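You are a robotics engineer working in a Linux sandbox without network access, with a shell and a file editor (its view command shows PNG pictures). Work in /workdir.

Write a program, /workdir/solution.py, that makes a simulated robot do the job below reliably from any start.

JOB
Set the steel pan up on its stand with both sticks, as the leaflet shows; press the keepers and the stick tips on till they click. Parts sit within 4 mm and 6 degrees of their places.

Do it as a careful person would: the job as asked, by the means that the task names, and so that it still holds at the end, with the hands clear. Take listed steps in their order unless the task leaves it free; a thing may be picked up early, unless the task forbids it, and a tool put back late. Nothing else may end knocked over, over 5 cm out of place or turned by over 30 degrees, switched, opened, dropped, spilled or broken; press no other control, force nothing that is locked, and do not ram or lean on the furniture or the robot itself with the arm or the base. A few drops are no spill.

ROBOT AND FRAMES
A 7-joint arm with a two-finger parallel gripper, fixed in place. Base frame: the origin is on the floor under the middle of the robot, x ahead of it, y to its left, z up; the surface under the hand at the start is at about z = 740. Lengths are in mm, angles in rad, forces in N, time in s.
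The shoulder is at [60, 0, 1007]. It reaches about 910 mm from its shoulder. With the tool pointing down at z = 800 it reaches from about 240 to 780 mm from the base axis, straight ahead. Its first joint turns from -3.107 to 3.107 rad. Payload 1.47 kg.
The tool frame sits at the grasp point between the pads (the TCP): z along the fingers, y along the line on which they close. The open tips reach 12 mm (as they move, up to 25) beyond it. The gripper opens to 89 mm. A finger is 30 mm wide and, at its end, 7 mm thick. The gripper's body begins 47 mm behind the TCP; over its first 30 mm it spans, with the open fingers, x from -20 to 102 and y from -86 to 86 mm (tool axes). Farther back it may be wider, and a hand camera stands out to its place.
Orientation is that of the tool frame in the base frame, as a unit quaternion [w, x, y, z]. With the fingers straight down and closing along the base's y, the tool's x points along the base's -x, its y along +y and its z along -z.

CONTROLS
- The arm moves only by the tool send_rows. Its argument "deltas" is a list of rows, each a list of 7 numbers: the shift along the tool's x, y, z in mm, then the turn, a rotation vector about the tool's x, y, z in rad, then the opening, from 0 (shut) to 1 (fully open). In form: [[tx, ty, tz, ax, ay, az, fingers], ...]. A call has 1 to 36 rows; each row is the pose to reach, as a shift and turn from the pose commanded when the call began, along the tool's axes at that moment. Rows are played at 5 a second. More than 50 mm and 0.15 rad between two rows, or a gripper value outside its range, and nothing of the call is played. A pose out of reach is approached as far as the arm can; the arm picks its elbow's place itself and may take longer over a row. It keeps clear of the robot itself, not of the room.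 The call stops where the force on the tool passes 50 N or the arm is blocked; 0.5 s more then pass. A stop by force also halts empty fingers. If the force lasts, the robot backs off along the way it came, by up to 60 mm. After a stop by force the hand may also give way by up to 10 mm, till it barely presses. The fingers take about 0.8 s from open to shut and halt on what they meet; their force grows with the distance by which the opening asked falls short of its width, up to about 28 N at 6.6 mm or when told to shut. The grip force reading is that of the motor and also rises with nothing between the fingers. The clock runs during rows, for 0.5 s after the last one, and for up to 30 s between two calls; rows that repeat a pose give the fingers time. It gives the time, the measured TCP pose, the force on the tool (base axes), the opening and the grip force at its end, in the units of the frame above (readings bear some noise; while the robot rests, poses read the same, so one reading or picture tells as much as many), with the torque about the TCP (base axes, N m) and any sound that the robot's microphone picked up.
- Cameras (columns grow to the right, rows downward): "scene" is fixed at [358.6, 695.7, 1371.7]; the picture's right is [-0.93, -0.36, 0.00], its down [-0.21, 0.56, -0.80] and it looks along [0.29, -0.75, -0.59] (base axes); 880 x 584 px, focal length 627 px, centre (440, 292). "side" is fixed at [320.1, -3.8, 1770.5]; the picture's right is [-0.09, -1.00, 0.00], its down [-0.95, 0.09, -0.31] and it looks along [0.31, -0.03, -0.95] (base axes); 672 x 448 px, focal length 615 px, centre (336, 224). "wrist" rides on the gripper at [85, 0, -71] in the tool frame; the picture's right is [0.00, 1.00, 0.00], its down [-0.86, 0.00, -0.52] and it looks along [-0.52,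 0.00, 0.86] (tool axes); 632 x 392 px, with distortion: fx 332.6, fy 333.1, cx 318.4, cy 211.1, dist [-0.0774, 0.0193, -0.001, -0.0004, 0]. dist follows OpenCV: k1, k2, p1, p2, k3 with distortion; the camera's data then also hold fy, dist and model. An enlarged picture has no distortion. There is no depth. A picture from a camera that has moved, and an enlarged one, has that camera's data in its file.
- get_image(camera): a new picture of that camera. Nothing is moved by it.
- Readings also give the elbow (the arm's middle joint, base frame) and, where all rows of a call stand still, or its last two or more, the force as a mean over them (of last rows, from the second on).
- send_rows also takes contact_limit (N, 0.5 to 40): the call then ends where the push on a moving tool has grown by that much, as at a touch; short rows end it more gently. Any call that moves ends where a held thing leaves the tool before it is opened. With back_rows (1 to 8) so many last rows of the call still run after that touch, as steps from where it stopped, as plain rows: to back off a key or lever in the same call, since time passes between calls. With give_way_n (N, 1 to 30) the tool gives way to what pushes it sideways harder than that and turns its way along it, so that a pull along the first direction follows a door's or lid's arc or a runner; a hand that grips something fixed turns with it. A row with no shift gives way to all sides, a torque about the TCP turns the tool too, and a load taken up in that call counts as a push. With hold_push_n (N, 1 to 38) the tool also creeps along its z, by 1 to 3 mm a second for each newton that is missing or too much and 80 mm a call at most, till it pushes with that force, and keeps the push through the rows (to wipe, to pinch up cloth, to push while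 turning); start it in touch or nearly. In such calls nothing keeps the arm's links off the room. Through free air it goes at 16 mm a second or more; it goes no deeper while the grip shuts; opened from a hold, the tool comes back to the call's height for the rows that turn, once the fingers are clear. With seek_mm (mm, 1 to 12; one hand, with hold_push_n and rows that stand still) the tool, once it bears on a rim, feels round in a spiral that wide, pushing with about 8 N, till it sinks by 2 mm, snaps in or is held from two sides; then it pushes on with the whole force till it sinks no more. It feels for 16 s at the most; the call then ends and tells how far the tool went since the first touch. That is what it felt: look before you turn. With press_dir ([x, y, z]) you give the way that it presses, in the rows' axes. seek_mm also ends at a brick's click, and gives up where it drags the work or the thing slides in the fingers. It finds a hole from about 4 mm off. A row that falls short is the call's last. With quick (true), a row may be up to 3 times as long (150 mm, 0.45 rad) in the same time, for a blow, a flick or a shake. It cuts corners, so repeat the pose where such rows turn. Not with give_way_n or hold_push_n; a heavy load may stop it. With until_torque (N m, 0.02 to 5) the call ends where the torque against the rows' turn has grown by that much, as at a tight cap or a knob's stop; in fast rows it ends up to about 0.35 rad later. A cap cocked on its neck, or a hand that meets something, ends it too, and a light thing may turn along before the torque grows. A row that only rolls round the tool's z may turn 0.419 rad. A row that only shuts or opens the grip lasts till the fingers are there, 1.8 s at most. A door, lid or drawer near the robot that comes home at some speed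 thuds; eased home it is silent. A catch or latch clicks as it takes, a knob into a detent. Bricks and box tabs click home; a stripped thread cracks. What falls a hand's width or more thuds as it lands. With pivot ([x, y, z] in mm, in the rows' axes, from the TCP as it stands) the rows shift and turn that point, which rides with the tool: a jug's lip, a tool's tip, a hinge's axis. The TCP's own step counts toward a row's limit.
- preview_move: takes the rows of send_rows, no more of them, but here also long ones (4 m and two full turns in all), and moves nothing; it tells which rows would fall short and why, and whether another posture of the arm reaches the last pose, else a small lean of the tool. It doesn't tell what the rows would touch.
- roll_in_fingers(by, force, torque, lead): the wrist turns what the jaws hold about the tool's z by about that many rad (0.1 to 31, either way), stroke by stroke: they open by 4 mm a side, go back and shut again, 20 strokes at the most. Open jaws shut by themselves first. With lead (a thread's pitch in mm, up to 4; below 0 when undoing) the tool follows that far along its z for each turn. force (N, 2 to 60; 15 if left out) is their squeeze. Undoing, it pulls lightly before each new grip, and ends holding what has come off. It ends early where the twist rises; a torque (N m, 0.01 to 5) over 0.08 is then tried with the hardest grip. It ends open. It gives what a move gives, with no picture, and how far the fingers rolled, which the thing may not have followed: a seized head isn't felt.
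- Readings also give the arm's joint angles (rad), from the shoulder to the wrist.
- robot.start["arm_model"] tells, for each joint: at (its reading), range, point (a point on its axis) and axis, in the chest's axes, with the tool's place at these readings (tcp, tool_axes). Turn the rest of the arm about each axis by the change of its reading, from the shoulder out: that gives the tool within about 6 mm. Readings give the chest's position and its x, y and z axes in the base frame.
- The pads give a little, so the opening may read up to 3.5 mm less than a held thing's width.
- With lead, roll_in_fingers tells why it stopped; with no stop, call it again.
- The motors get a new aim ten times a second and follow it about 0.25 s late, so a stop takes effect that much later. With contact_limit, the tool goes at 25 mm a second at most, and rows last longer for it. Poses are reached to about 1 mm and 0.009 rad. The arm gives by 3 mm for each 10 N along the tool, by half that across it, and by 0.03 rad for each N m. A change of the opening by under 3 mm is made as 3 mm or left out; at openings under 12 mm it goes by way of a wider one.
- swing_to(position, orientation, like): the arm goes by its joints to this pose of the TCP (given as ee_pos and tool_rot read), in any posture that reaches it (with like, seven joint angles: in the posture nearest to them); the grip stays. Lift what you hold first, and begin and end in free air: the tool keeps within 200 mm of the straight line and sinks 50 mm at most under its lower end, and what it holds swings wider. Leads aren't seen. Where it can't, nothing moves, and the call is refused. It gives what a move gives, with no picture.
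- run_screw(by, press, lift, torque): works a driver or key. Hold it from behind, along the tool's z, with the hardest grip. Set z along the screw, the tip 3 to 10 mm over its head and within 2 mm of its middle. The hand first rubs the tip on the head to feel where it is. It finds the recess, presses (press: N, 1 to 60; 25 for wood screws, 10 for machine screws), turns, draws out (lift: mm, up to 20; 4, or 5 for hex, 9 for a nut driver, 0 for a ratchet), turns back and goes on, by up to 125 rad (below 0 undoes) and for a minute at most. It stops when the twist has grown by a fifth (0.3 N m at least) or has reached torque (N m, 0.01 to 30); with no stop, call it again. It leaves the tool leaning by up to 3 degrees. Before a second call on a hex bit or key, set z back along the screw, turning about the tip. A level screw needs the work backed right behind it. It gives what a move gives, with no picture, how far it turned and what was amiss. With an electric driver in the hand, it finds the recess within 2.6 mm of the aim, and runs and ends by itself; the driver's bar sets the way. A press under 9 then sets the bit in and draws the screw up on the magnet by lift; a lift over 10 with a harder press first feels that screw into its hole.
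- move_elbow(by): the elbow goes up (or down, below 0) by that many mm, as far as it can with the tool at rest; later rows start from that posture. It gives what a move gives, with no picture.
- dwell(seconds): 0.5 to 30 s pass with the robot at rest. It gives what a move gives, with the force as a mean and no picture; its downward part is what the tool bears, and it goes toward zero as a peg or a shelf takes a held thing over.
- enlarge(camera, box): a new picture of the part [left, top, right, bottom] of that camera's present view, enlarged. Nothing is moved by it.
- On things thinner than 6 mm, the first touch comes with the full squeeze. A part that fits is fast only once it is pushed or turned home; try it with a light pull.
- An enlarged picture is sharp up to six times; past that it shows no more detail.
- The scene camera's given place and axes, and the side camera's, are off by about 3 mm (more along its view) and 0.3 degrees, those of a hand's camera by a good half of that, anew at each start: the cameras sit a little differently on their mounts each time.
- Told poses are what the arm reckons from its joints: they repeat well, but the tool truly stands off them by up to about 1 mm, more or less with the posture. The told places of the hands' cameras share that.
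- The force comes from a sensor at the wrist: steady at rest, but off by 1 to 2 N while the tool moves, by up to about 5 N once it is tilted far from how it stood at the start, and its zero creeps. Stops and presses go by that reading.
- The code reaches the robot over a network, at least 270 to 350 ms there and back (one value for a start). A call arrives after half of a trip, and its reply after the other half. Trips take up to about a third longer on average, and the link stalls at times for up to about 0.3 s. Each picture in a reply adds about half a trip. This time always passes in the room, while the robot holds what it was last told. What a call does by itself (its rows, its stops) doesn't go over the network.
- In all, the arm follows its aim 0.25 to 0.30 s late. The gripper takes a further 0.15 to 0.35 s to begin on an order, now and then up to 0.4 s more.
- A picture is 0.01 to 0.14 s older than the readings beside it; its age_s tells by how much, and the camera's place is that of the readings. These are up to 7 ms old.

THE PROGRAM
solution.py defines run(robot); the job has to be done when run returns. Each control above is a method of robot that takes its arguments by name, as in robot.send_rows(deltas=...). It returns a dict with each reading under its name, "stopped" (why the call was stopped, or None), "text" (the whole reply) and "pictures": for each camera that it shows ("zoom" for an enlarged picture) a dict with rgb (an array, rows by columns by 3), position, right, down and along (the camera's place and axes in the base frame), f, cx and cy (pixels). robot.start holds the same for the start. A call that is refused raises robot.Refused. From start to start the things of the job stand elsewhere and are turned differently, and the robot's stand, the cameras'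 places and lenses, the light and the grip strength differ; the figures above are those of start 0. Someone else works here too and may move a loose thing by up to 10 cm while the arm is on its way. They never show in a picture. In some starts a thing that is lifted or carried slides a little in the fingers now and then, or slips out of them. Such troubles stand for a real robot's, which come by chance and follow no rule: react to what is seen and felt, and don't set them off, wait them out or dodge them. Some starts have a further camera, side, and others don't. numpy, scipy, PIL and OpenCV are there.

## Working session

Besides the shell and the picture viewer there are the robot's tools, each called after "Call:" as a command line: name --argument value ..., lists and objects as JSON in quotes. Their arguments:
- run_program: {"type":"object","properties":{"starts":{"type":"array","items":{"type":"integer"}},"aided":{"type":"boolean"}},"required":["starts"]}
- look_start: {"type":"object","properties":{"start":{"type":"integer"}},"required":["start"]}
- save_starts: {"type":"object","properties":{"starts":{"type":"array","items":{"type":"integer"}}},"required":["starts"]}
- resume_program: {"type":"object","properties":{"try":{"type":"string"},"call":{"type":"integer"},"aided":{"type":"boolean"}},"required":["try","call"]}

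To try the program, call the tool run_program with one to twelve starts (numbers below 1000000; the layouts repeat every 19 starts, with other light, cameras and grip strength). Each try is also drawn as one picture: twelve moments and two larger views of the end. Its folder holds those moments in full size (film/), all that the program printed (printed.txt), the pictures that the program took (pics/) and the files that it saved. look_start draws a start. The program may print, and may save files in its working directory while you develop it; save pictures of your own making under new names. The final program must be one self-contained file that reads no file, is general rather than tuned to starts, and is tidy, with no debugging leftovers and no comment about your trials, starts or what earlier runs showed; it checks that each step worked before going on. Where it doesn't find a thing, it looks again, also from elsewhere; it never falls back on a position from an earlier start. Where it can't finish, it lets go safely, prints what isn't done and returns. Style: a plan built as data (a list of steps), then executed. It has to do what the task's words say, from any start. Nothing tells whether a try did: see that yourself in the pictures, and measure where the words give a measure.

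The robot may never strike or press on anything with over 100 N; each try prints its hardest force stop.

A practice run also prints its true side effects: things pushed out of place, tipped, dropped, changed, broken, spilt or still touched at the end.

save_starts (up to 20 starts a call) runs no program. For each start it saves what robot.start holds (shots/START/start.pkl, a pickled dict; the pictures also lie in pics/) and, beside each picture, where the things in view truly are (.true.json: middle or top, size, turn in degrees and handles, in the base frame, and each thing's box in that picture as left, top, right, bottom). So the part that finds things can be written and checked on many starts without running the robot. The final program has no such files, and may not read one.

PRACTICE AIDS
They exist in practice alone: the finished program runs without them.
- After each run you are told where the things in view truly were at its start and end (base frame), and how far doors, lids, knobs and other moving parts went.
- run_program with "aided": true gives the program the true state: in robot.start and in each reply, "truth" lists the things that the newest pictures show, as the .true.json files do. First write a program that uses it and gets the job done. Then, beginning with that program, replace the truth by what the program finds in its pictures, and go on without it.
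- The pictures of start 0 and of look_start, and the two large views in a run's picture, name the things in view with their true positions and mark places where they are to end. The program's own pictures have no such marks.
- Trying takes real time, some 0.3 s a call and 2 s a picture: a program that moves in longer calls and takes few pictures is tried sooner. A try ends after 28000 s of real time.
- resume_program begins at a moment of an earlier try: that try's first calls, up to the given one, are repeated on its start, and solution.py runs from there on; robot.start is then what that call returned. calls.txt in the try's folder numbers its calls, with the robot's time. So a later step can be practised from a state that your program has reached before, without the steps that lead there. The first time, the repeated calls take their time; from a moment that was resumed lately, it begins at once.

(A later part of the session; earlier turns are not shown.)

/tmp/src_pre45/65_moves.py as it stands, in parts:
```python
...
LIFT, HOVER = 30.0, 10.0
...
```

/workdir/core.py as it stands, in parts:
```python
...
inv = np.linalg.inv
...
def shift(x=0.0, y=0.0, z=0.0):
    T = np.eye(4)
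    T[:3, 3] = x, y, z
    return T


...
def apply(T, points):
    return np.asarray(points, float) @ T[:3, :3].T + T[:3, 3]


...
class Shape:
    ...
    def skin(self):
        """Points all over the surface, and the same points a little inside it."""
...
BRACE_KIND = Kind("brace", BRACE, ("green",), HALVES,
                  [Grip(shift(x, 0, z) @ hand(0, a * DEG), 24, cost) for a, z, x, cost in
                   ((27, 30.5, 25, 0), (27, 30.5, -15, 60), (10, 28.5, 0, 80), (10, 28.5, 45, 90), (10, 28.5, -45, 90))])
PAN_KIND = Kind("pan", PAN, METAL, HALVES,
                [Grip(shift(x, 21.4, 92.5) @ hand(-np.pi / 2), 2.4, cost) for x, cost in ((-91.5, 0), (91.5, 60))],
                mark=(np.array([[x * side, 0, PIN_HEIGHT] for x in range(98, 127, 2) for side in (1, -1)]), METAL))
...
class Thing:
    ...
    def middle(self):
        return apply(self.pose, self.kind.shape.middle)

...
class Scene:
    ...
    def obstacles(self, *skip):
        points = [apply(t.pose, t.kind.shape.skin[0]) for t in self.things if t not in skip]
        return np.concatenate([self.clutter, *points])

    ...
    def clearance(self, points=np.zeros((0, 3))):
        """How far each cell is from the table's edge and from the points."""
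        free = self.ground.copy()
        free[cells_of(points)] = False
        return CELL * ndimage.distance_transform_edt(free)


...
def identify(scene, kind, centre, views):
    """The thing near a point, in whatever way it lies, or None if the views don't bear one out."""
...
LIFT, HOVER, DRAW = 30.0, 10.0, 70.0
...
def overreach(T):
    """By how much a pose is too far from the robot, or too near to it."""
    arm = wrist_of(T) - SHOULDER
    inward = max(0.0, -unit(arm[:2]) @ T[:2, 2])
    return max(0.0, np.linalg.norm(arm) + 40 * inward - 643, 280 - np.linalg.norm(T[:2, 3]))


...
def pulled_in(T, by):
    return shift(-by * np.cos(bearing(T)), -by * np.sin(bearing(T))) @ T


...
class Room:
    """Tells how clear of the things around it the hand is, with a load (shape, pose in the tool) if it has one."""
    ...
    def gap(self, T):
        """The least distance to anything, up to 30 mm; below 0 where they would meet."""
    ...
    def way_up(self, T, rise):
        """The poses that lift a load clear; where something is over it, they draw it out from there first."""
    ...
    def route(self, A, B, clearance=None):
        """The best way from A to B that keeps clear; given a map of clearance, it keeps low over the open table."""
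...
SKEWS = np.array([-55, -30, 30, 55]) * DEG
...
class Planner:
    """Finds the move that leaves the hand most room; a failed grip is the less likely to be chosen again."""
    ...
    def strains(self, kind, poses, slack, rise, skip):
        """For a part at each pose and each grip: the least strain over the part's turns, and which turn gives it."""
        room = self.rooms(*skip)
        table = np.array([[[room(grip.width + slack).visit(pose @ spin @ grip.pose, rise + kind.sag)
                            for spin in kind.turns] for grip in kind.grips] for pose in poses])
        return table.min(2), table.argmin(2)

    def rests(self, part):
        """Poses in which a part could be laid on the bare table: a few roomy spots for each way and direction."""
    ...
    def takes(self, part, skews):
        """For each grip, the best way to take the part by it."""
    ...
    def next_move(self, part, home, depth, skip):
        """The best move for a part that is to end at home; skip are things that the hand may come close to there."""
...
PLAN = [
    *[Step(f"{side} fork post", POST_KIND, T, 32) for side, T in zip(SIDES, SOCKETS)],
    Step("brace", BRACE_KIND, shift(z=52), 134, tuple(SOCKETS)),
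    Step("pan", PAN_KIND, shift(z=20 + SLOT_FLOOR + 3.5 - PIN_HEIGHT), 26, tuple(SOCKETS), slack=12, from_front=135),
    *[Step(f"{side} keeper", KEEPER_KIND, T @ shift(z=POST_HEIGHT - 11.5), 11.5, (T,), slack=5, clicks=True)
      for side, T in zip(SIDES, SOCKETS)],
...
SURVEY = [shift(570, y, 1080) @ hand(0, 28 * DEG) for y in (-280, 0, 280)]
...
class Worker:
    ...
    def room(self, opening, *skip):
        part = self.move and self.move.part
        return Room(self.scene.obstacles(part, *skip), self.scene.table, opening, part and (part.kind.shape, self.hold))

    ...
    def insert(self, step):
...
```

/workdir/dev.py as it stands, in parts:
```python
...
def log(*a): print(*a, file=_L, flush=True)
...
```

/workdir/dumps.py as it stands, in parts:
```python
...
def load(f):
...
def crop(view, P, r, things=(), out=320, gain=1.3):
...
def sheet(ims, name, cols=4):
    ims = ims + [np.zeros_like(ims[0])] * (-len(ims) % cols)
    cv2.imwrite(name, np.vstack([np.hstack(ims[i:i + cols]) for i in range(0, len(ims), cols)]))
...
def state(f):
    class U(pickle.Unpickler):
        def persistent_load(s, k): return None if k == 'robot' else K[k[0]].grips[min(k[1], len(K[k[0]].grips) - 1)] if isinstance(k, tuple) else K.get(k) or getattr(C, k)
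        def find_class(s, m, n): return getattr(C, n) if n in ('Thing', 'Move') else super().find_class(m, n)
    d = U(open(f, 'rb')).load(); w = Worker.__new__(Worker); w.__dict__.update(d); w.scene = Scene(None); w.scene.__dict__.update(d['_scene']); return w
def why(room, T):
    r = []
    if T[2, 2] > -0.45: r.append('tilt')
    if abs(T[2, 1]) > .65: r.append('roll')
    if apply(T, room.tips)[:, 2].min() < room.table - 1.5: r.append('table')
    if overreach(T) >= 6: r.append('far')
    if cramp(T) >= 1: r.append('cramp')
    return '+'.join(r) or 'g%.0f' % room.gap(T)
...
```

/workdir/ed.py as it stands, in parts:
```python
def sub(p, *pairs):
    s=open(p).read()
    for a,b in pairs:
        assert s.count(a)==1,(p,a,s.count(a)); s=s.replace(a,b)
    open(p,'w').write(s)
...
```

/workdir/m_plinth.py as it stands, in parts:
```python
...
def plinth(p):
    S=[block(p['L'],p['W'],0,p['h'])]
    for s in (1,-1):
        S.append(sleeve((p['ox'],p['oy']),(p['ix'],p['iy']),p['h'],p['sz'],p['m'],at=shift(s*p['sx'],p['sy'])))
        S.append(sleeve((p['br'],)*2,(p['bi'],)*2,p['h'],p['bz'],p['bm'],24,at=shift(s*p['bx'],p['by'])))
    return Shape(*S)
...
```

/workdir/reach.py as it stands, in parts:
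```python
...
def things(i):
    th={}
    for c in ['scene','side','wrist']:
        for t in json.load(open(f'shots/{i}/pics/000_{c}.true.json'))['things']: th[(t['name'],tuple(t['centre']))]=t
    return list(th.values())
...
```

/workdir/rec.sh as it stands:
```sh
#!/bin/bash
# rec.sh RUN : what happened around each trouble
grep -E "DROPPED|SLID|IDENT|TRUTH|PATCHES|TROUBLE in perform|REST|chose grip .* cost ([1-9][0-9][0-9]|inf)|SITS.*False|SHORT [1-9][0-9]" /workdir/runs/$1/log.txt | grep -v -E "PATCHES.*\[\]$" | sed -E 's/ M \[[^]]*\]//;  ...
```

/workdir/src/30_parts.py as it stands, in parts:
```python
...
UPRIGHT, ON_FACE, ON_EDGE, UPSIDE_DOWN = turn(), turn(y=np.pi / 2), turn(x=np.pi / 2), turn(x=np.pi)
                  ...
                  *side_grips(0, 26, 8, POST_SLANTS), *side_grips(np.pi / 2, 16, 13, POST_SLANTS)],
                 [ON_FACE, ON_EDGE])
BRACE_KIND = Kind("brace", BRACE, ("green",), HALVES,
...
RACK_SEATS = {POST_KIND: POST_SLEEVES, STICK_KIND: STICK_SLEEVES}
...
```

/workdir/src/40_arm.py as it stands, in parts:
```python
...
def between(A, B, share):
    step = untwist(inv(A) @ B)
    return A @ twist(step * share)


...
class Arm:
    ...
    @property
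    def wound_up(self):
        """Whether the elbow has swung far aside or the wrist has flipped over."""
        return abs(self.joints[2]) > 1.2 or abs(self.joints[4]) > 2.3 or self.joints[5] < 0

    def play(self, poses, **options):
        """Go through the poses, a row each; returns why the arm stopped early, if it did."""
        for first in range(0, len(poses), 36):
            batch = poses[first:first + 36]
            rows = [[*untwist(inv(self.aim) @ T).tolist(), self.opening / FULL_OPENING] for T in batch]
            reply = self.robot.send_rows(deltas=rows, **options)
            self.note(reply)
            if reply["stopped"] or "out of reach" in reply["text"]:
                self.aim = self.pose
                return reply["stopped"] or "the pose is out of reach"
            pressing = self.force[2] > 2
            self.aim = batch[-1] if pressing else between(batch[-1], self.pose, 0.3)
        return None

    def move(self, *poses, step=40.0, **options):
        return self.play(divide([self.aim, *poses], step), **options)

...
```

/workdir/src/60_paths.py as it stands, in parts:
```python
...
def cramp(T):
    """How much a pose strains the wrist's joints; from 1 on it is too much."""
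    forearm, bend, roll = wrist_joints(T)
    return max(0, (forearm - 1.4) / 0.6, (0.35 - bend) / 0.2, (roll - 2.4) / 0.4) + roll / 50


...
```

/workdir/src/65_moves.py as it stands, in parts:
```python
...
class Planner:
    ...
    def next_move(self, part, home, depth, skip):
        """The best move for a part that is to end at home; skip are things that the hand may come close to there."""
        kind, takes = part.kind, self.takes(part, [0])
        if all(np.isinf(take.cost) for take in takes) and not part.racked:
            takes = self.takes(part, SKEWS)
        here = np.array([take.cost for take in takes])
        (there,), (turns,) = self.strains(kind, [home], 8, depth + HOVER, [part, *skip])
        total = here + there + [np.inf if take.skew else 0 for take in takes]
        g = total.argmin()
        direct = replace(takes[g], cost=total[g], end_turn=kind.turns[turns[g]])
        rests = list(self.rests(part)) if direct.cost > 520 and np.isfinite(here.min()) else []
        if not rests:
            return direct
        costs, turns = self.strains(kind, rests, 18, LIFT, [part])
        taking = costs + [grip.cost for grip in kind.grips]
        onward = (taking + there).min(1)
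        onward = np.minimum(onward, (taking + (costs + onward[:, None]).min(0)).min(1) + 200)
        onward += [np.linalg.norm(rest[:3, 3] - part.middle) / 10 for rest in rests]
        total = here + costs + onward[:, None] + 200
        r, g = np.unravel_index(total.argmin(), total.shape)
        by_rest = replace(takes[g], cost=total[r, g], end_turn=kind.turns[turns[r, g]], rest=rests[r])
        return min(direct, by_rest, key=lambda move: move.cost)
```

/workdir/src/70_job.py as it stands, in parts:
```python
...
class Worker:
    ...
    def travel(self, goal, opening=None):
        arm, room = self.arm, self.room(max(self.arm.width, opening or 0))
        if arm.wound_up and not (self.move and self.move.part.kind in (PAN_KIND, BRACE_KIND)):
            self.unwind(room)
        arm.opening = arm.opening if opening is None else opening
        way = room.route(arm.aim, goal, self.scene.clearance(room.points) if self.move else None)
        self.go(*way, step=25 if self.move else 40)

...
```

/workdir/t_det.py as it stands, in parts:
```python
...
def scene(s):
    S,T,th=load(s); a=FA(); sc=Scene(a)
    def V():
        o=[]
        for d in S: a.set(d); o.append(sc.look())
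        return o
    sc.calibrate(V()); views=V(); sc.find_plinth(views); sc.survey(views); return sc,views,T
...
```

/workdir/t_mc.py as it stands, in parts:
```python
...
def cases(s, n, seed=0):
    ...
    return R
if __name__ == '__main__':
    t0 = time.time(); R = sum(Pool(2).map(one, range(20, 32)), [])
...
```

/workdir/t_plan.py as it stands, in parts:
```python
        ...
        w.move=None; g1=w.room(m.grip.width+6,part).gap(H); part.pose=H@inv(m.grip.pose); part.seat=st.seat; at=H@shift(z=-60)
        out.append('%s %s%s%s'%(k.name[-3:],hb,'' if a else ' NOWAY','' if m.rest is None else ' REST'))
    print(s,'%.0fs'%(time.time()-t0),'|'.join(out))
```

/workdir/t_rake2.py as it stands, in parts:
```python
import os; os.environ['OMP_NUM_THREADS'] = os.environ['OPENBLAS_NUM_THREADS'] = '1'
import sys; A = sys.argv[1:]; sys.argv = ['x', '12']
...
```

```bash
cd /workdir && sed -i "s/^        try:\$/        DR=(not part.racked) and np.linalg.norm(np.diff(r.way_up(G,LIFT+k.sag)[:2],axis=0))>1\n        try:/; s/else ' REST'))/else ' REST')+' DRAW'*bool(DR)+' b%.1f'%min(wrist_joints(G)[1],wrist_joints(H)[1])*bool(min(wrist_joints(G)[1],wrist_joints(H)[1])<.4))/" t_plan.py && (timeout 500 python3 t_plan.py 20 21 22 23 24 25 26 27 28 29 > /tmp/p1.txt 2>&1 & timeout 500 python3 t_plan.py 30 31 32 33 34 35 36 37 19 > /tmp/p2.txt 2>&1; wait); cat /tmp/p1.txt /tmp/p2.txt | sed -E 's/ -?[0-9]+\/[0-9]+\/[0-9]+//g' | cut -c1-140
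```

```text
20 19s ost|ost b0.2|ace|pan|per|per|ick|ick|tip|tip
21 15s ost|ost|ace|pan|per|per|ick|ick|tip|tip
22 14s ost|ost b0.3|ace|pan|per|per|ick|ick|tip|tip
23 14s ost|ost b0.3|ace|pan|per|per|ick|ick|tip|tip
24 14s ost|ost|ace|pan|per|per|ick|ick|tip|tip
25 13s ost|ost b0.2|ace|pan|per|per|ick|ick|tip|tip
26 13s ost|ost b0.2|ace|pan|per|per|ick|ick|tip|tip
27 14s ost|ost b0.2|ace|pan|per|per|ick|ick|tip|tip
28 15s ost|ost|ace|pan|per|per|ick|ick|tip|tip
29 13s ost|ost|ace|pan|per|per|ick|ick|tip|tip
30 18s ost|ost|ace|pan|per|per|ick|ick|tip|tip
31 15s ost|ost|ace|pan|per|per|ick|ick|tip|tip
Traceback (most recent call last):
  File "/workdir/t_plan.py", line 3, in <module>
    sc,views,T=scene(s); w=Worker.__new__(Worker); w.scene=sc; w.move=None; at=SURVEY[2]; out=[]; t0=time.time()
               ~~~~~^^^
  File "/workdir/t_det.py", line 9, in scene
    S,T,th=load(s); a=FA(); sc=Scene(a)
           ~~~~^^^
  File "/workdir/surv.py", line 5, in load
    S=sorted(pickle.load(open(f'runs/{run}_start{s}/survey.pkl','rb')),key=lambda d:-d['tool'][1,3])
                         ~~~~^^^^^^^^^^^^^^^^^^^^^^^^^^^^^^^^^^^^^^^^
FileNotFoundError: [Errno 2] No such file or directory: 'runs/009_start32/survey.pkl'
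```

```bash
cd /workdir && grep -h "chose grip" runs/04[234]_*/log.txt runs/03[47]_*/log.txt | grep -o -E "j \[[^]]*\]" | tr -d 'j[]' | awk '$2<0.45{print $1"/"$2}' | sort | uniq -c | awk '{printf "%s x%s, ",$2,$1}'; echo; python3 - <<'E'
import glob,re,numpy as np
for f in sorted(glob.glob('runs/04[234]_*/log.txt')):
    L=open(f).read(); L=L[L.index('PERFORM'):]; J=np.array([[float(x) for x in m.split()] for m in re.findall(r'  mv .* j \[([^]]*)\]',L)])
    w=(abs(J[:,1])>1.2)|(abs(J[:,2])>2.3)|(J[:,3]<0)
    if w.any() or J[:,3].min()<.25 or abs(J[:,1]).max()>1: print(f[5:-8],'j3 %.1f j5 %.1f j6min %.1f wound %d'%(abs(J[:,1]).max(),abs(J[:,2]).max(),J[:,3].min(),w.sum()), J[w][:1])
E
```

```text
0./0.2 x1, 0./0.4 x6, 0.1/0.2 x2, 0.1/0.4 x1, 0.2/0.3 x7, 0.3/0.2 x1, 1.2/0.1 x2, 1.2/0.4 x1, 1.3/0.4 x1, 1.4/0.2 x2, 1.4/0.4 x1, 1.5/0.1 x1, 1.7/0.1 x1, 1.8/0.2 x1, 1.9/0.2 x1, 
042_start112 j3 1.1 j5 0.9 j6min 0.3 wound 0 []
042_start74 j3 2.7 j5 1.4 j6min 0.0 wound 40 [[-1.4  2.2 -0.1  0.1  1. ]]
042_start78 j3 2.6 j5 0.8 j6min 0.4 wound 6 [[-1.1  1.4 -0.5  1.2 -1.2]]
042_start90 j3 2.6 j5 1.3 j6min 0.5 wound 3 [[-0.9  1.3 -0.5  1.3 -1. ]]
042_start93 j3 1.2 j5 0.9 j6min 0.3 wound 0 []
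043_start1001 j3 2.5 j5 0.8 j6min 0.5 wound 14 [[-3.   2.1  0.6  1.3  0.7]]
043_start1002 j3 2.6 j5 0.8 j6min 0.4 wound 13 [[ 1.3 -1.6  0.5  1.2  1.2]]
043_start1006 j3 2.6 j5 1.1 j6min 0.5 wound 19 [[-1.   1.4 -0.5  1.3 -1.1]]
043_start1008 j3 2.6 j5 1.0 j6min 0.2 wound 22 [[ 1.3 -1.5  0.3  1.   1.2]]
044_start200 j3 2.5 j5 1.7 j6min -0.4 wound 23 [[ 2.1 -2.  -0.1 -0.3 -0.3]]
044_start201 j3 2.3 j5 1.5 j6min 0.4 wound 6 [[ 0.7 -1.3  0.7  1.3 -0.5]]
044_start202 j3 2.3 j5 1.2 j6min 0.2 wound 12 [[ 1.2 -1.7  0.   0.9 -0.6]]
044_start203 j3 2.5 j5 1.2 j6min 0.3 wound 31 [[-3.   2.1  0.6  1.3  0.7]]
044_start204 j3 2.3 j5 2.8 j6min -1.7 wound 51 [[ 0.8 -1.   0.3 -0.3 -0.7]]
044_start205 j3 2.6 j5 2.3 j6min -1.7 wound 22 [[-1.1  1.3 -0.2  1.1 -1.1]]
044_start206 j3 2.6 j5 1.4 j6min 0.4 wound 39 [[-0.7  1.3 -0.6  0.6 -1.3]]
044_start207 j3 2.6 j5 2.6 j6min -0.1 wound 10 [[ 0.7 -0.3 -2.  -0.1 -1.2]]
```

```bash
cd /workdir && python3 - <<'E'
from ed import *
sub('src/60_paths.py',
("""    return max(0, (forearm - 1.4) / 0.6, (0.35 - bend) / 0.2, (roll - 2.4) / 0.4) + roll / 50
""", """    flip = max(0, forearm - 0.5) * (0.45 - bend) / 0.2
    return max(0, flip, (forearm - 1.4) / 0.6, (0.25 - bend) / 0.25, (roll - 2.4) / 0.4) + roll / 50
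"""))
sub('src/40_arm.py',
(between('src/40_arm.py', "    def wound_up", "    def play("),
'''    def wrist_flipped(self):
        return abs(self.joints[4]) > 2.3 or self.joints[5] < -0.2

    @property
    def elbow_aside(self):
        return abs(self.joints[2]) > 1.2

'''))
sub('src/70_job.py',
("        if arm.wound_up and not (self.move and self.move.part.kind in (PAN_KIND, BRACE_KIND)):\n",
 "        if arm.wrist_flipped or arm.elbow_aside and not self.move:\n"))
E
bash inj.sh "keeper,stick,tip"; cp -r src /tmp/src_045
```

```text
(no output)
```

Call:
run_program --starts '[206,207,201,205,208,209]' --aided true

```text
start 206: the program ran to its end; ended at 1595 s after 681 calls; force stops 0; side effects: none; picture: runs/045_start206/film.png
truly, at the start (base frame, mm): steel pan plinth middle [603.0, -13.0, 766.0], turned -84.0 degrees; yellow fork post middle [684.0, 400.0, 835.0], turned -92.0 degrees; pan stick middle [679.0, 275.0, 819.0], turned -92.0 degrees; yellow fork post middle [682.0, 340.0, 835.0], turned -92.0 degrees; pan stick middle [677.0, 221.0, 819.0], turned -92.0 degrees; green brace middle [721.0, -62.0, 746.0], turned -90.0 degrees; steel pan middle [662.0, -372.0, 791.0], turned 22.0 degrees; black keeper middle [568.0, 371.0, 748.0], turned -111.0 degrees; orange stick tip middle [712.0, 167.0, 750.0], turned -70.0 degrees; black keeper middle [517.0, 206.0, 748.0], turned -107.0 degrees; orange stick tip middle [574.0, 223.0, 750.0], turned -88.0 degrees
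truly, at the end (base frame, mm): steel pan plinth middle [603.0, -13.0, 766.0], turned -84.0 degrees; yellow fork post middle [592.0, 98.0, 843.0], turned -84.0 degrees; pan stick middle [550.0, 130.0, 827.0], turned 80.0 degrees; yellow fork post middle [614.0, -125.0, 843.0], turned -84.0 degrees; pan stick middle [580.0, -164.0, 827.0], turned -85.0 degrees; green brace middle [603.0, -14.0, 798.0], turned 96.0 degrees; steel pan middle [601.0, -13.0, 869.0], turned 96.0 degrees; black keeper middle [592.0, 98.0, 923.0], turned 96.0 degrees; orange stick tip middle [550.0, 130.0, 889.0], turned 13.0 degrees; black keeper middle [614.0, -125.0, 923.0], turned 96.0 degrees; orange stick tip middle [580.0, -164.0, 889.0], turned -97.0 degrees
(let go at [583. 116. 962.] )
left keeper: the keeper has left the fingers
left keeper: the left keeper doesn't go in
left keeper: the left keeper doesn't go in
left keeper: the left keeper doesn't go in
left keeper: the left keeper doesn't go in
(let go at [573. 174. 961.] )
left stick: the stick has left the fingers
(let go at [673. 157. 890.] )
left stick tip: the stick tip has left the fingers
Done.

start 207: the program ran to its end; ended at 319 s after 122 calls; force stops 0; side effects: none; picture: runs/045_start207/film.png
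truly, at the start (base frame, mm): steel pan plinth middle [635.0, -51.0, 766.0], turned -92.0 degrees; yellow fork post middle [740.0, 370.0, 835.0], turned -104.0 degrees; pan stick middle [710.0, 248.0, 819.0], turned -104.0 degrees; yellow fork post middle [725.0, 311.0, 835.0], turned -104.0 degrees; pan stick middle [697.0, 195.0, 819.0], turned -104.0 degrees; green brace middle [772.0, -43.0, 746.0], turned -89.0 degrees; steel pan middle [661.0, -369.0, 791.0], turned 14.0 degrees; black keeper middle [550.0, 316.0, 748.0], turned -127.0 degrees; orange stick tip middle [468.0, 173.0, 750.0], turned -119.0 degrees; black keeper middle [542.0, 224.0, 748.0], turned -68.0 degrees; orange stick tip middle [519.0, 145.0, 750.0], turned -78.0 degrees
truly, at the end (base frame, mm): steel pan plinth middle [635.0, -51.0, 766.0], turned -92.0 degrees; yellow fork post middle [515.0, 191.0, 753.0], turned -94.0 degrees; pan stick middle [710.0, 248.0, 819.0], turned -104.0 degrees; yellow fork post middle [631.0, -162.0, 843.0], turned -92.0 degrees; pan stick middle [697.0, 195.0, 819.0], turned -104.0 degrees; green brace middle [772.0, -43.0, 746.0], turned -89.0 degrees; steel pan middle [661.0, -369.0, 791.0], turned 14.0 degrees; black keeper middle [550.0, 316.0, 748.0], turned -127.0 degrees; orange stick tip middle [468.0, 173.0, 750.0], turned -119.0 degrees; black keeper middle [542.0, 224.0, 748.0], turned -68.0 degrees; orange stick tip middle [519.0, 145.0, 750.0], turned -78.0 degrees
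left fork post: the fork post has left the fingers
left fork post: the fork post can't be taken where it lies
left fork post: the fork post can't be taken where it lies
left fork post: the fork post can't be taken where it lies
Not done: left fork post, brace, pan, right keeper, left keeper, right stick, left stick, right stick tip, left stick tip

start 201: the program ran to its end; ended at 1691 s after 617 calls; force stops 0; side effects: none; picture: runs/045_start201/film.png
truly, at the start (base frame, mm): steel pan plinth middle [594.0, -37.0, 766.0], turned -85.0 degrees; yellow fork post middle [729.0, 348.0, 835.0], turned -89.0 degrees; pan stick middle [732.0, 223.0, 819.0], turned -89.0 degrees; yellow fork post middle [730.0, 288.0, 835.0], turned -89.0 degrees; pan stick middle [734.0, 168.0, 819.0], turned -89.0 degrees; green brace middle [731.0, -56.0, 746.0], turned -97.0 degrees; steel pan middle [617.0, -357.0, 791.0], turned -11.0 degrees; black keeper middle [543.0, 277.0, 748.0], turned -95.0 degrees; orange stick tip middle [599.0, 287.0, 750.0], turned -56.0 degrees; black keeper middle [649.0, 344.0, 748.0], turned -48.0 degrees; orange stick tip middle [592.0, 225.0, 750.0], turned -60.0 degrees
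truly, at the end (base frame, mm): steel pan plinth middle [594.0, -37.0, 766.0], turned -85.0 degrees; yellow fork post middle [585.0, 75.0, 843.0], turned -85.0 degrees; pan stick middle [569.0, -188.0, 827.0], turned -71.0 degrees; yellow fork post middle [604.0, -149.0, 843.0], turned -85.0 degrees; pan stick middle [543.0, 107.0, 827.0], turned -26.0 degrees; green brace middle [595.0, -37.0, 798.0], turned -85.0 degrees; steel pan middle [595.0, -37.0, 869.0], turned 95.0 degrees; black keeper middle [585.0, 75.0, 923.0], turned -85.0 degrees; orange stick tip middle [543.0, 107.0, 890.0], turned 180.0 degrees; black keeper middle [604.0, -149.0, 923.0], turned -85.0 degrees; orange stick tip middle [569.0, -188.0, 889.0], turned -74.0 degrees
right fork post: the fork post has left the fingers
(let go at [568. 148. 915.] )
left keeper: the keeper has left the fingers
left keeper: the keeper is not where it was
(let go at [ 570.  -64. 1011.] )
right stick: the stick has left the fingers
left stick: the stick can't be taken where it lies
left stick: the stick has left the fingers
(let go at [574. 209. 870.] )
left stick tip: the stick tip has left the fingers
Done.

start 205: the program ran to its end; ended at 775 s after 306 calls; force stops 0; side effects: none; picture: runs/045_start205/film.png
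truly, at the start (base frame, mm): steel pan plinth middle [605.0, -34.0, 766.0], turned -98.0 degrees; yellow fork post middle [718.0, 389.0, 835.0], turned -93.0 degrees; pan stick middle [713.0, 264.0, 819.0], turned -93.0 degrees; yellow fork post middle [716.0, 329.0, 835.0], turned -93.0 degrees; pan stick middle [710.0, 209.0, 819.0], turned -93.0 degrees; green brace middle [752.0, -21.0, 746.0], turned -91.0 degrees; steel pan middle [622.0, -390.0, 791.0], turned -30.0 degrees; black keeper middle [540.0, 353.0, 748.0], turned -84.0 degrees; orange stick tip middle [650.0, 243.0, 750.0], turned -96.0 degrees; black keeper middle [510.0, 182.0, 748.0], turned -82.0 degrees; orange stick tip middle [592.0, 186.0, 750.0], turned -126.0 degrees
truly, at the end (base frame, mm): steel pan plinth middle [605.0, -34.0, 766.0], turned -98.0 degrees; yellow fork post middle [620.0, 77.0, 843.0], turned -97.0 degrees; pan stick middle [586.0, 118.0, 827.0], turned -155.0 degrees; yellow fork post middle [590.0, -145.0, 843.0], turned -98.0 degrees; pan stick middle [547.0, -175.0, 827.0], turned -98.0 degrees; green brace middle [605.0, -34.0, 798.0], turned 82.0 degrees; steel pan middle [604.0, -33.0, 869.0], turned 82.0 degrees; black keeper middle [620.0, 77.0, 923.0], turned 83.0 degrees; orange stick tip middle [586.0, 118.0, 890.0], turned 143.0 degrees; black keeper middle [590.0, -145.0, 923.0], turned 82.0 degrees; orange stick tip middle [547.0, -175.0, 890.0], turned 125.0 degrees
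(let go at [518. 119. 933.] )
left keeper: the keeper has left the fingers
(let go at [625. 168. 961.] )
left stick: the stick has left the fingers
(let go at [ 482. -153.  946.] )
right stick tip: the stick tip has left the fingers
Done.

start 208: the program ran to its end; ended at 973 s after 391 calls; force stops 0; side effects: none; picture: runs/045_start208/film.png
truly, at the start (base frame, mm): steel pan plinth middle [577.0, -43.0, 766.0], turned -87.0 degrees; yellow fork post middle [681.0, 367.0, 835.0], turned -88.0 degrees; pan stick middle [685.0, 242.0, 819.0], turned -88.0 degrees; yellow fork post middle [683.0, 307.0, 835.0], turned -88.0 degrees; pan stick middle [686.0, 187.0, 819.0], turned -88.0 degrees; green brace middle [704.0, -38.0, 746.0], turned -92.0 degrees; steel pan middle [643.0, -385.0, 791.0], turned 13.0 degrees; black keeper middle [561.0, 398.0, 748.0], turned -121.0 degrees; orange stick tip middle [479.0, 191.0, 750.0], turned -51.0 degrees; black keeper middle [541.0, 179.0, 748.0], turned -85.0 degrees; orange stick tip middle [616.0, 211.0, 750.0], turned -74.0 degrees; post holder middle [684.0, 277.0, 758.0], turned -88.0 degrees
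truly, at the end (base frame, mm): steel pan plinth middle [577.0, -43.0, 766.0], turned -87.0 degrees; yellow fork post middle [570.0, 70.0, 843.0], turned -87.0 degrees; pan stick middle [530.0, 103.0, 827.0], turned -132.0 degrees; yellow fork post middle [584.0, -154.0, 843.0], turned -86.0 degrees; pan stick middle [548.0, -193.0, 827.0], turned 39.0 degrees; green brace middle [577.0, -43.0, 798.0], turned -86.0 degrees; steel pan middle [577.0, -43.0, 869.0], turned 94.0 degrees; black keeper middle [570.0, 70.0, 923.0], turned -87.0 degrees; orange stick tip middle [548.0, -193.0, 890.0], turned -59.0 degrees; black keeper middle [584.0, -154.0, 923.0], turned 94.0 degrees; orange stick tip middle [530.0, 103.0, 889.0], turned 11.0 degrees
(let go at [562. 233. 892.] )
left keeper: the keeper has left the fingers
(let go at [469. -26. 966.] )
right stick: the stick has left the fingers
right stick: the stick has left the fingers
right stick: there is no clear way
right stick: there is no clear way
(let go at [541. 156. 947.] )
left stick tip: the stick tip has left the fingers
Done.

start 209: the program ran to its end; ended at 878 s after 349 calls; force stops 0; side effects: none; picture: runs/045_start209/film.png
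truly, at the start (base frame, mm): steel pan plinth middle [608.0, -43.0, 766.0], turned -83.0 degrees; yellow fork post middle [710.0, 351.0, 835.0], turned -85.0 degrees; pan stick middle [721.0, 226.0, 819.0], turned -85.0 degrees; yellow fork post middle [715.0, 291.0, 835.0], turned -85.0 degrees; pan stick middle [726.0, 171.0, 819.0], turned -85.0 degrees; green brace middle [760.0, -108.0, 746.0], turned -108.0 degrees; steel pan middle [685.0, -354.0, 791.0], turned 0.0 degrees; black keeper middle [510.0, 307.0, 748.0], turned -71.0 degrees; orange stick tip middle [645.0, 238.0, 750.0], turned -106.0 degrees; black keeper middle [641.0, 357.0, 748.0], turned -77.0 degrees; orange stick tip middle [591.0, 231.0, 750.0], turned -78.0 degrees
truly, at the end (base frame, mm): steel pan plinth middle [608.0, -43.0, 766.0], turned -83.0 degrees; yellow fork post middle [594.0, 69.0, 843.0], turned -83.0 degrees; pan stick middle [552.0, 100.0, 827.0], turned 109.0 degrees; yellow fork post middle [623.0, -154.0, 843.0], turned -83.0 degrees; pan stick middle [589.0, -194.0, 827.0], turned -68.0 degrees; green brace middle [608.0, -43.0, 798.0], turned 97.0 degrees; steel pan middle [608.0, -43.0, 869.0], turned 97.0 degrees; black keeper middle [623.0, -154.0, 923.0], turned -83.0 degrees; orange stick tip middle [552.0, 100.0, 890.0], turned 149.0 degrees; black keeper middle [594.0, 69.0, 923.0], turned 97.0 degrees; orange stick tip middle [589.0, -194.0, 889.0], turned -86.0 degrees
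(let go at [444.  43. 896.] )
right keeper: the keeper has left the fingers
(let go at [554. 112. 964.] )
left stick: the stick has left the fingers
(let go at [549.  99. 948.] )
left stick tip: the stick tip has left the fingers
Done.
```

```bash
cd /workdir && ./rec.sh 045_start207 220 | head -8; cat > /tmp/nw.py <<'E'
import sys; sys.path.insert(0,'/workdir')
from dumps import *
import glob
f=sorted(glob.glob('runs/045_start207/ident*.pkl'))[-1]; s,vs,k,c=load(f); part=identify(s,k,c,vs); s.things.append(part)
print([(t.kind.name,t.middle.round().tolist()) for t in s.things], part.pose[:3,2])
def near(room,T):
    best=[]
    for name,P in [(t.kind.name,apply(t.pose,t.kind.shape.skin[0])) for t in s.things if t is not part]:
        keep=room.points; room.points=P; g=room.gap(T); room.points=keep
        best.append((round(float(g),1),name))
    return min(best)[1][-3:]
for g,grip in enumerate(k.grips):
    r=Room(s.obstacles(part),s.table,grip.width+9); o=[]
    for T in k.turns:
        U=part.pose@T@grip.pose; w=why(r,U)
        if 'tilt' not in w and 'roll' not in w: o.append(w+(near(r,U) if w[0]=='g' else ''))
    if o: print(g,*o,end=' | ')
print(); P=Planner(s); print(min(m.cost for m in P.takes(part,[0])),min(m.cost for m in P.takes(part,SKEWS)))
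sheet([crop(v,part.middle,130,[(k.shape,part.pose)],400) for v in vs[:3]],'/tmp/a.png',3)
E
python3 /tmp/nw.py
```

```text
 TROUBLE in perform the fork post has left the fingers
 PATCHES fork post [[550, 186, 759]]
 IDENT [16, 17, 18, 19] fork post near [550 186 759] -> (([514.8, 190.3, 753 ]), 'up', ([-0., 1., 0]), 'z axis', ([-1 , 0.08, 0 ])) 1.7s 0.88/200 0.92/240 0.50/1 0.49/-7 0.29/-3 0.16/-201 0.32/-56 0.10/-172
 TRUTH [([515, 191, 753], 90), ([631, -162, 843], 0)]
 TROUBLE in perform the fork post can't be taken where it lies
 PATCHES fork post [[549, 186, 758]]
 IDENT [28, 29, 30, 31] fork post near [549 186 758] -> (([514.8, 190.3, 753 ]), 'up', ([-0., 1., 0]), 'z axis', ([-1 , 0.08, 0 ])) 1.7s 0.87/199 0.93/239 0.48/-11 0.50/-1 0.14/-198 0.46/-13 0.14/-184 0.25/-33
 TRUTH [([515, 191, 753], 90), ([631, -162, 843], 0)]
[('plinth', [636.0, -52.0, 766.0]), ('rack', [719.0, 281.0, 757.0]), ('fork post', [632.0, -163.0, 843.0]), ('stick', [710.0, 247.0, 819.0]), ('stick', [697.0, 194.0, 819.0]), ('pan', [662.0, -370.0, 791.0]), ('brace', [773.0, -45.0, 745.0]), ('keeper', [543.0, 223.0, 748.0]), ('keeper', [551.0, 315.0, 748.0]), ('stick tip', [469.0, 171.0, 750.0]), ('stick tip', [520.0, 143.0, 750.0]), ('fork post', [515.0, 190.0, 753.0])] [-1.    0.08  0.  ]
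4 table+cramp | 5 table+cramp | 6 table+cramp | 7 table | 30 cramp | 31 cramp | 32 g-3ace | 33 cramp | 34 g-1per | 35 g-1per | 36 g-3ace | 37 cramp | 38 g-2per | 39 g-2per | 40 g-1per | 41 g-1per | 42 g-2tip | 43 g-2tip | 44 g14per | 45 g-1ick | 46 g-2tip | 47 g-2tip | 48 cramp | 49 g-0per | 50 far+cramp | 51 far | 
359.6001019847328 370.75561755658424
```

View /tmp/a.png

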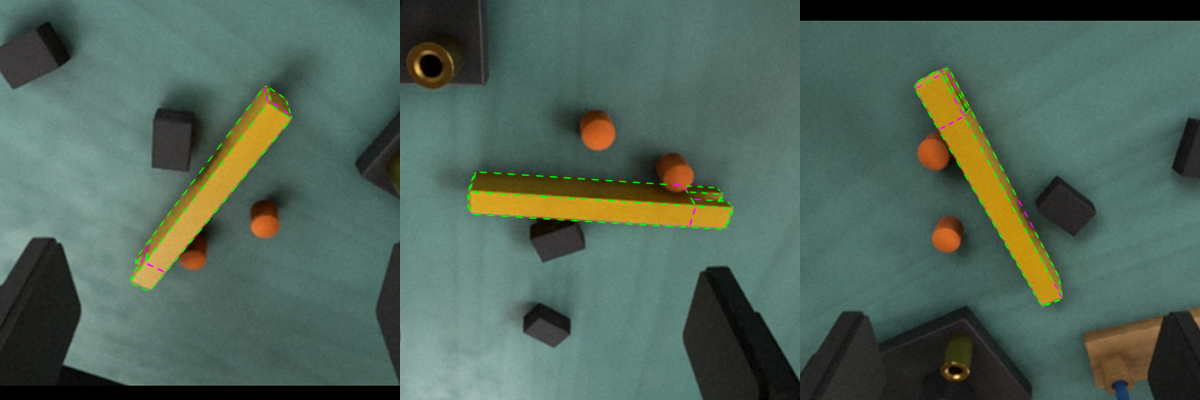

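```bash
cd /workdir && cat > /tmp/nw.py <<'E'
import sys; sys.path.insert(0,'/workdir')
from dumps import *
import glob
f=sorted(glob.glob('runs/045_start207/ident*.pkl'))[-1]; s,vs,k,c=load(f); part=identify(s,k,c,vs); s.things.append(part)
s.clutter=state(sorted(glob.glob('runs/045_start207/state*.pkl'))[-1]).scene.clutter
P=Planner(s); home=s.plinth.pose@PLAN[1].seat
tk=P.takes(part,[0]); print('takes',[(g,round(m.cost)) for g,m in enumerate(tk) if np.isfinite(m.cost)])
(there,),_=P.strains(k,[home],8,42,[part]); print('there',[(g,round(c)) for g,c in enumerate(there) if np.isfinite(c)])
R=list(P.rests(part)); print(len(R)); costs,_=P.strains(k,R,18,LIFT,[part]); print('rests per grip',np.isfinite(costs).sum(0))
m=P.next_move(part,home,32,[]); print(m.cost,k.grips.index(m.grip),m.rest)
print(len(s.clutter), s.clutter[np.linalg.norm(s.clutter[:,:2]-[515,190],axis=1)<200].round()[:10])
E
python3 /tmp/nw.py
```

```text
takes [(34, 455), (35, 456), (40, 520), (41, 360), (44, 406), (45, 408), (49, 451)]
there [(0, 1), (1, 1), (2, 1), (3, 1), (4, 1), (5, 39), (6, 39), (7, 106), (8, 8), (9, 4), (10, 8), (11, 4), (12, 29), (13, 24), (14, 8), (15, 4), (30, 16), (36, 61)]
72
rests per grip [ 0  0  0  0  0  0  0  0  0 19  0 23 32 25  0 23 32 32 32 32 32 32 32 33 33 32 25 32 23 16  0 18  0 23 32 24  0 21 32 32 32 32 32 32 32 33 33 32 25 31 22 17]
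inf 0 None
707 []
```

```bash
cd /workdir && python3 - <<'E'
from ed import *
sub('src/30_parts.py', ("                 [ON_FACE, ON_EDGE])", "                 [UPRIGHT, ON_FACE, ON_EDGE])"))
sub('src/65_moves.py',
("        onward += [np.linalg.norm(rest[:3, 3] - part.middle) / 10 for rest in rests]\n",
"""        middles = np.array([apply(rest, kind.shape.middle) for rest in rests])
        onward += np.linalg.norm(middles - part.middle, axis=1) / 10 + 3 * (middles[:, 2] - self.scene.table)
"""))
E
bash build.sh; python3 /tmp/nw.py | tail -6 | cut -c1-200; cat > t_chain.py <<'E'
"""simulate whole recovery chains for random landings"""
import os; os.environ['OMP_NUM_THREADS'] = os.environ['OPENBLAS_NUM_THREADS'] = '1'
import sys; A = sys.argv[1:]; sys.argv = ['x', '1']
from t_mc import *
cv2.setNumThreads(1)
def chain(sc, step, part):
    w = Worker.__new__(Worker); w.scene = sc; w.move = None; P = Planner(sc); out = []; k = step.kind; home = sc.plinth.pose @ step.seat
    for _ in range(6):
        m = P.next_move(part, home, step.depth, []); P.tried.append(m.grip)
        if not np.isfinite(m.cost): return out + ['NOTAKE' if all(np.isinf(t.cost) for t in P.takes(part, [0]) + P.takes(part, SKEWS)) else 'DEAD']
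        keep = part.pose; part.pose = part.pose @ m.start_turn; room = w.room(m.opening); near = 48 if part.racked else 28; tag = 'g%d%s' % (k.grips.index(m.grip), 's' * bool(m.skew))
        above = w.above(m, near) if hasattr(w, 'above') else max(m.tool @ shift(z=-near - 45), shift(z=45) @ m.tool @ shift(z=-near), key=lambda T: min(room.gap(T), 4))
        try: w.room(89).route(SURVEY[1], pulled_in(above, 2 * overreach(above)))
        except Trouble: out.append(tag + ':NOWAY-IN'); part.pose = keep; continue
        w.move, w.hold = m, inv(m.grip.pose); r = w.room(m.grip.width); up = shift(z=LIFT + k.sag) @ m.tool if part.racked else r.way_up(m.tool, LIFT + k.sag)[-1]; w.move = None
        end = (home if m.rest is None else m.rest) @ m.end_turn
        try: r.route(up, shift(z=k.sag + (step.depth + HOVER if m.rest is None else LIFT)) @ end @ m.grip.pose, sc.clearance(r.points))
        except Trouble: out.append(tag + ':NOWAY-OUT'); part.pose = keep; continue
        out.append(tag + ('' if m.rest is None else '>' + 'FEU'[np.abs(end[2, :3]).argmax()]))
        if m.rest is None: return out
        part.pose = shift(z=-1) @ end
    return out + ['LOOP']
def one(s):
    for sc, step, part, loc in cases(s, int(A[0]), int(A[1])):
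        if part.pose[2, 2] > .9 and part.kind in RACK_SEATS: continue
        d = dict(things=[(t.kind.name, t.pose.copy(), t.seat) for t in sc.things], part=sc.things.index(part), table=sc.table, clutter=sc.clutter, ground=np.packbits(sc.ground), step=step.name)
        mid, up = part.middle, part.pose[2, :3]; t0 = time.time(); r = chain(sc, step, part); name = '/tmp/ch_%d_%d_%d.pkl' % (s, mid[0], mid[1]); pickle.dump(d, open(name, 'wb'))
        print(name[8:-4], step.name, 'FEU'[np.abs(up).argmax()], 'z%.0f' % mid[2], '%.0fs' % (time.time() - t0), *r, flush=True)
if __name__ == '__main__': Pool(2).map(one, range(20, 32), 1)
E
nohup python3 t_chain.py 3 1 > /tmp/chain1.txt 2>&1 &
```

```text
rests per grip [36 36 36 36 36 36 36 30 36 55 30 55 56 49 30 55 32 32 32 32 32 32 32 33 33 32 25 32 23 16 36 54 30 57 56 48 30 53 32 32 32 32 32 32 32 33 33 32 25 31 22 17]
926.7245681613242 35 [[  1.   0.   0. 445.]
 [  0.   1.   0. 265.]
 [  0.   0.   1. 741.]
 [  0.   0.   0.   1.]]
707 []
```

```bash
cd /workdir && ./rec.sh 045_start206 185 | grep -v PATCHES | awk '/SHORT/{n++; next} {if(n)print " SHORT x" n; n=0; print}' | head -24
```

```text
DROPPED at [583 116 962]
 TROUBLE in perform the keeper has left the fingers
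 IDENT [41, 42, 43, 44] keeper near [588 184 760] -> (([586.9, 182.9, 751.4]), 'up', ([-1., -0., -0]), 'z axis', ([-0.57, 0.82, -0 ])) 1.6s 0.98/89 1.00/81 0.71/17 0.79/32 0.37/-24 0.64
 TRUTH [([586, 182, 751], 90), ([615, -125, 923], 0)]
 chose grip 5 cost 179 [576 198 769] tilt 35 cam +0.6 j [0.9 0.8 2.2] over 0 -> seat [590 116 942] tilt 55 cam -0.8 j [0.8 1.6 0.9] over 0
 SHORT x6
 TROUBLE in perform the left keeper doesn't go in
 IDENT [68, 69, 70, 71] keeper near [588 184 759] -> (([586.1, 182.6, 751.4]), 'up', ([-1., -0., -0]), 'z axis', ([-0.56, 0.83, -0 ])) 1.4s 0.97/87 0.98/79 0.80/31 0.71/16 0.60/17 0.56/
 TRUTH [([586, 182, 751], 90), ([615, -125, 923], 0)]
 chose grip 5 cost 181 [575 198 769] tilt 35 cam +0.6 j [0.9 0.9 2.2] over 0 -> seat [590 116 942] tilt 55 cam -0.8 j [0.8 1.6 0.9] over 0
 SHORT x6
 TROUBLE in perform the left keeper doesn't go in
 IDENT [93, 94, 95, 96] keeper near [587 184 760] -> (([585 , 182.2, 751.4]), 'up', ([-1., -0., -0]), 'z axis', ([-0.56, 0.83, -0 ])) 1.5s 0.98/87 1.00/81 0.80/30 0.77/24 0.63/20 0.54/1
 TRUTH [([585, 182, 751], 90), ([615, -125, 923], 0)]
 chose grip 4 cost 184 [574 198 769] tilt 35 cam -0.6 j [0.9 0.9 1 ] over 0 -> seat [594 80 942] tilt 55 cam +0.8 j [0.9 1.5 2.2] over 0
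 SHORT x6
 TROUBLE in perform the left keeper doesn't go in
 IDENT [125, 126, 127, 128] keeper near [586 184 759] -> (([584.9, 182.9, 751.4]), 'up', ([-1., -0., -0]), 'z axis', ([-0.56, 0.83, -0 ])) 1.8s 0.96/84 0.98/77 0.80/36 0.71/18 0.56/9 0.
 TRUTH [([584, 182, 751], 90), ([614, -125, 923], 0)]
 chose grip 4 cost 185 [574 198 769] tilt 35 cam -0.6 j [0.9 0.9 1 ] over 0 -> seat [594 80 942] tilt 55 cam +0.8 j [0.9 1.5 2.2] over 0
 SHORT x6
 TROUBLE in perform the left keeper doesn't go in
 IDENT [155, 156, 157, 158] keeper near [586 184 759] -> (([584.6, 183 , 751.4]), 'up', ([-1., -0., 0]), 'z axis', ([ 0.57, -0.82, 0 ])) 1.6s 0.99/79 1.00/81 0.53/-7 0.55/-14 0.61/17 0.
 TRUTH [([584, 183, 751], 90), ([614, -125, 923], 0)]
```

```bash
cd /workdir; cat /tmp/chain1.txt | tail -40; ps aux | grep t_chain | head; wc -l src/*.py; ls
```

```text
20_666_78 right fork post E z753 1s g31
20_521_-24 brace U z766 1s g0
20_487_-41 brace U z746 1s g0
20_732_93 brace U z746 1s g0
21_584_117 left fork post E z772 6s g7>U g0
21_624_186 left fork post F z748 1s g13
21_686_-68 brace U z746 1s g0
21_696_-62 brace U z746 1s g0
21_609_-70 brace U z766 1s g0
20_560_172 right keeper F z751 11s g54>F g4
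21_656_135 right keeper E z756 19s g18>E g16>U g0
21_608_284 right keeper U z748 1s g0
20_491_-6 right keeper E z756 21s g61s>E g16>U g0
21_600_229 right keeper U z748 10s g21>E g15
21_647_352 left keeper F z751 1s g51
20_514_43 right keeper U z768 12s g3s>U g0
21_607_277 left keeper E z756 11s g16>U g0
agent    13801  0.0  0.0   4320  2676 ?        S    19:02   0:00 grep t_chain
  217 src/10_geom.py
  122 src/20_fit.py
  180 src/30_parts.py
   85 src/40_arm.py
  224 src/50_scene.py
   92 src/55_strays.py
  166 src/60_paths.py
  103 src/65_moves.py
  421 src/70_job.py
 1610 total
base.py
build.sh
carry.py
cl.sh
core.py
dbg.py
dev.py
dumps.py
ed.py
inj.sh
inject.py
m_fing.py
m_pan.py
m_plinth.py
m_rest.py
mkresume.sh
mont.py
pics
reach.py
rec.sh
res.sh
runs
see.py
seelab.py
shots
slides.py
solution.py
src
src_v1
start0
summ.sh
surv.py
t_chain.py
t_det.py
t_held.py
t_ident.py
t_ik.py
t_mc.py
t_patch.py
t_plan.py
t_rake.py
t_rake2.py
t_route.py
t_shade.py
t_slide.py
tight.pkl
tiptest.py
tri.py
v
whyno.py
zoom.py
```

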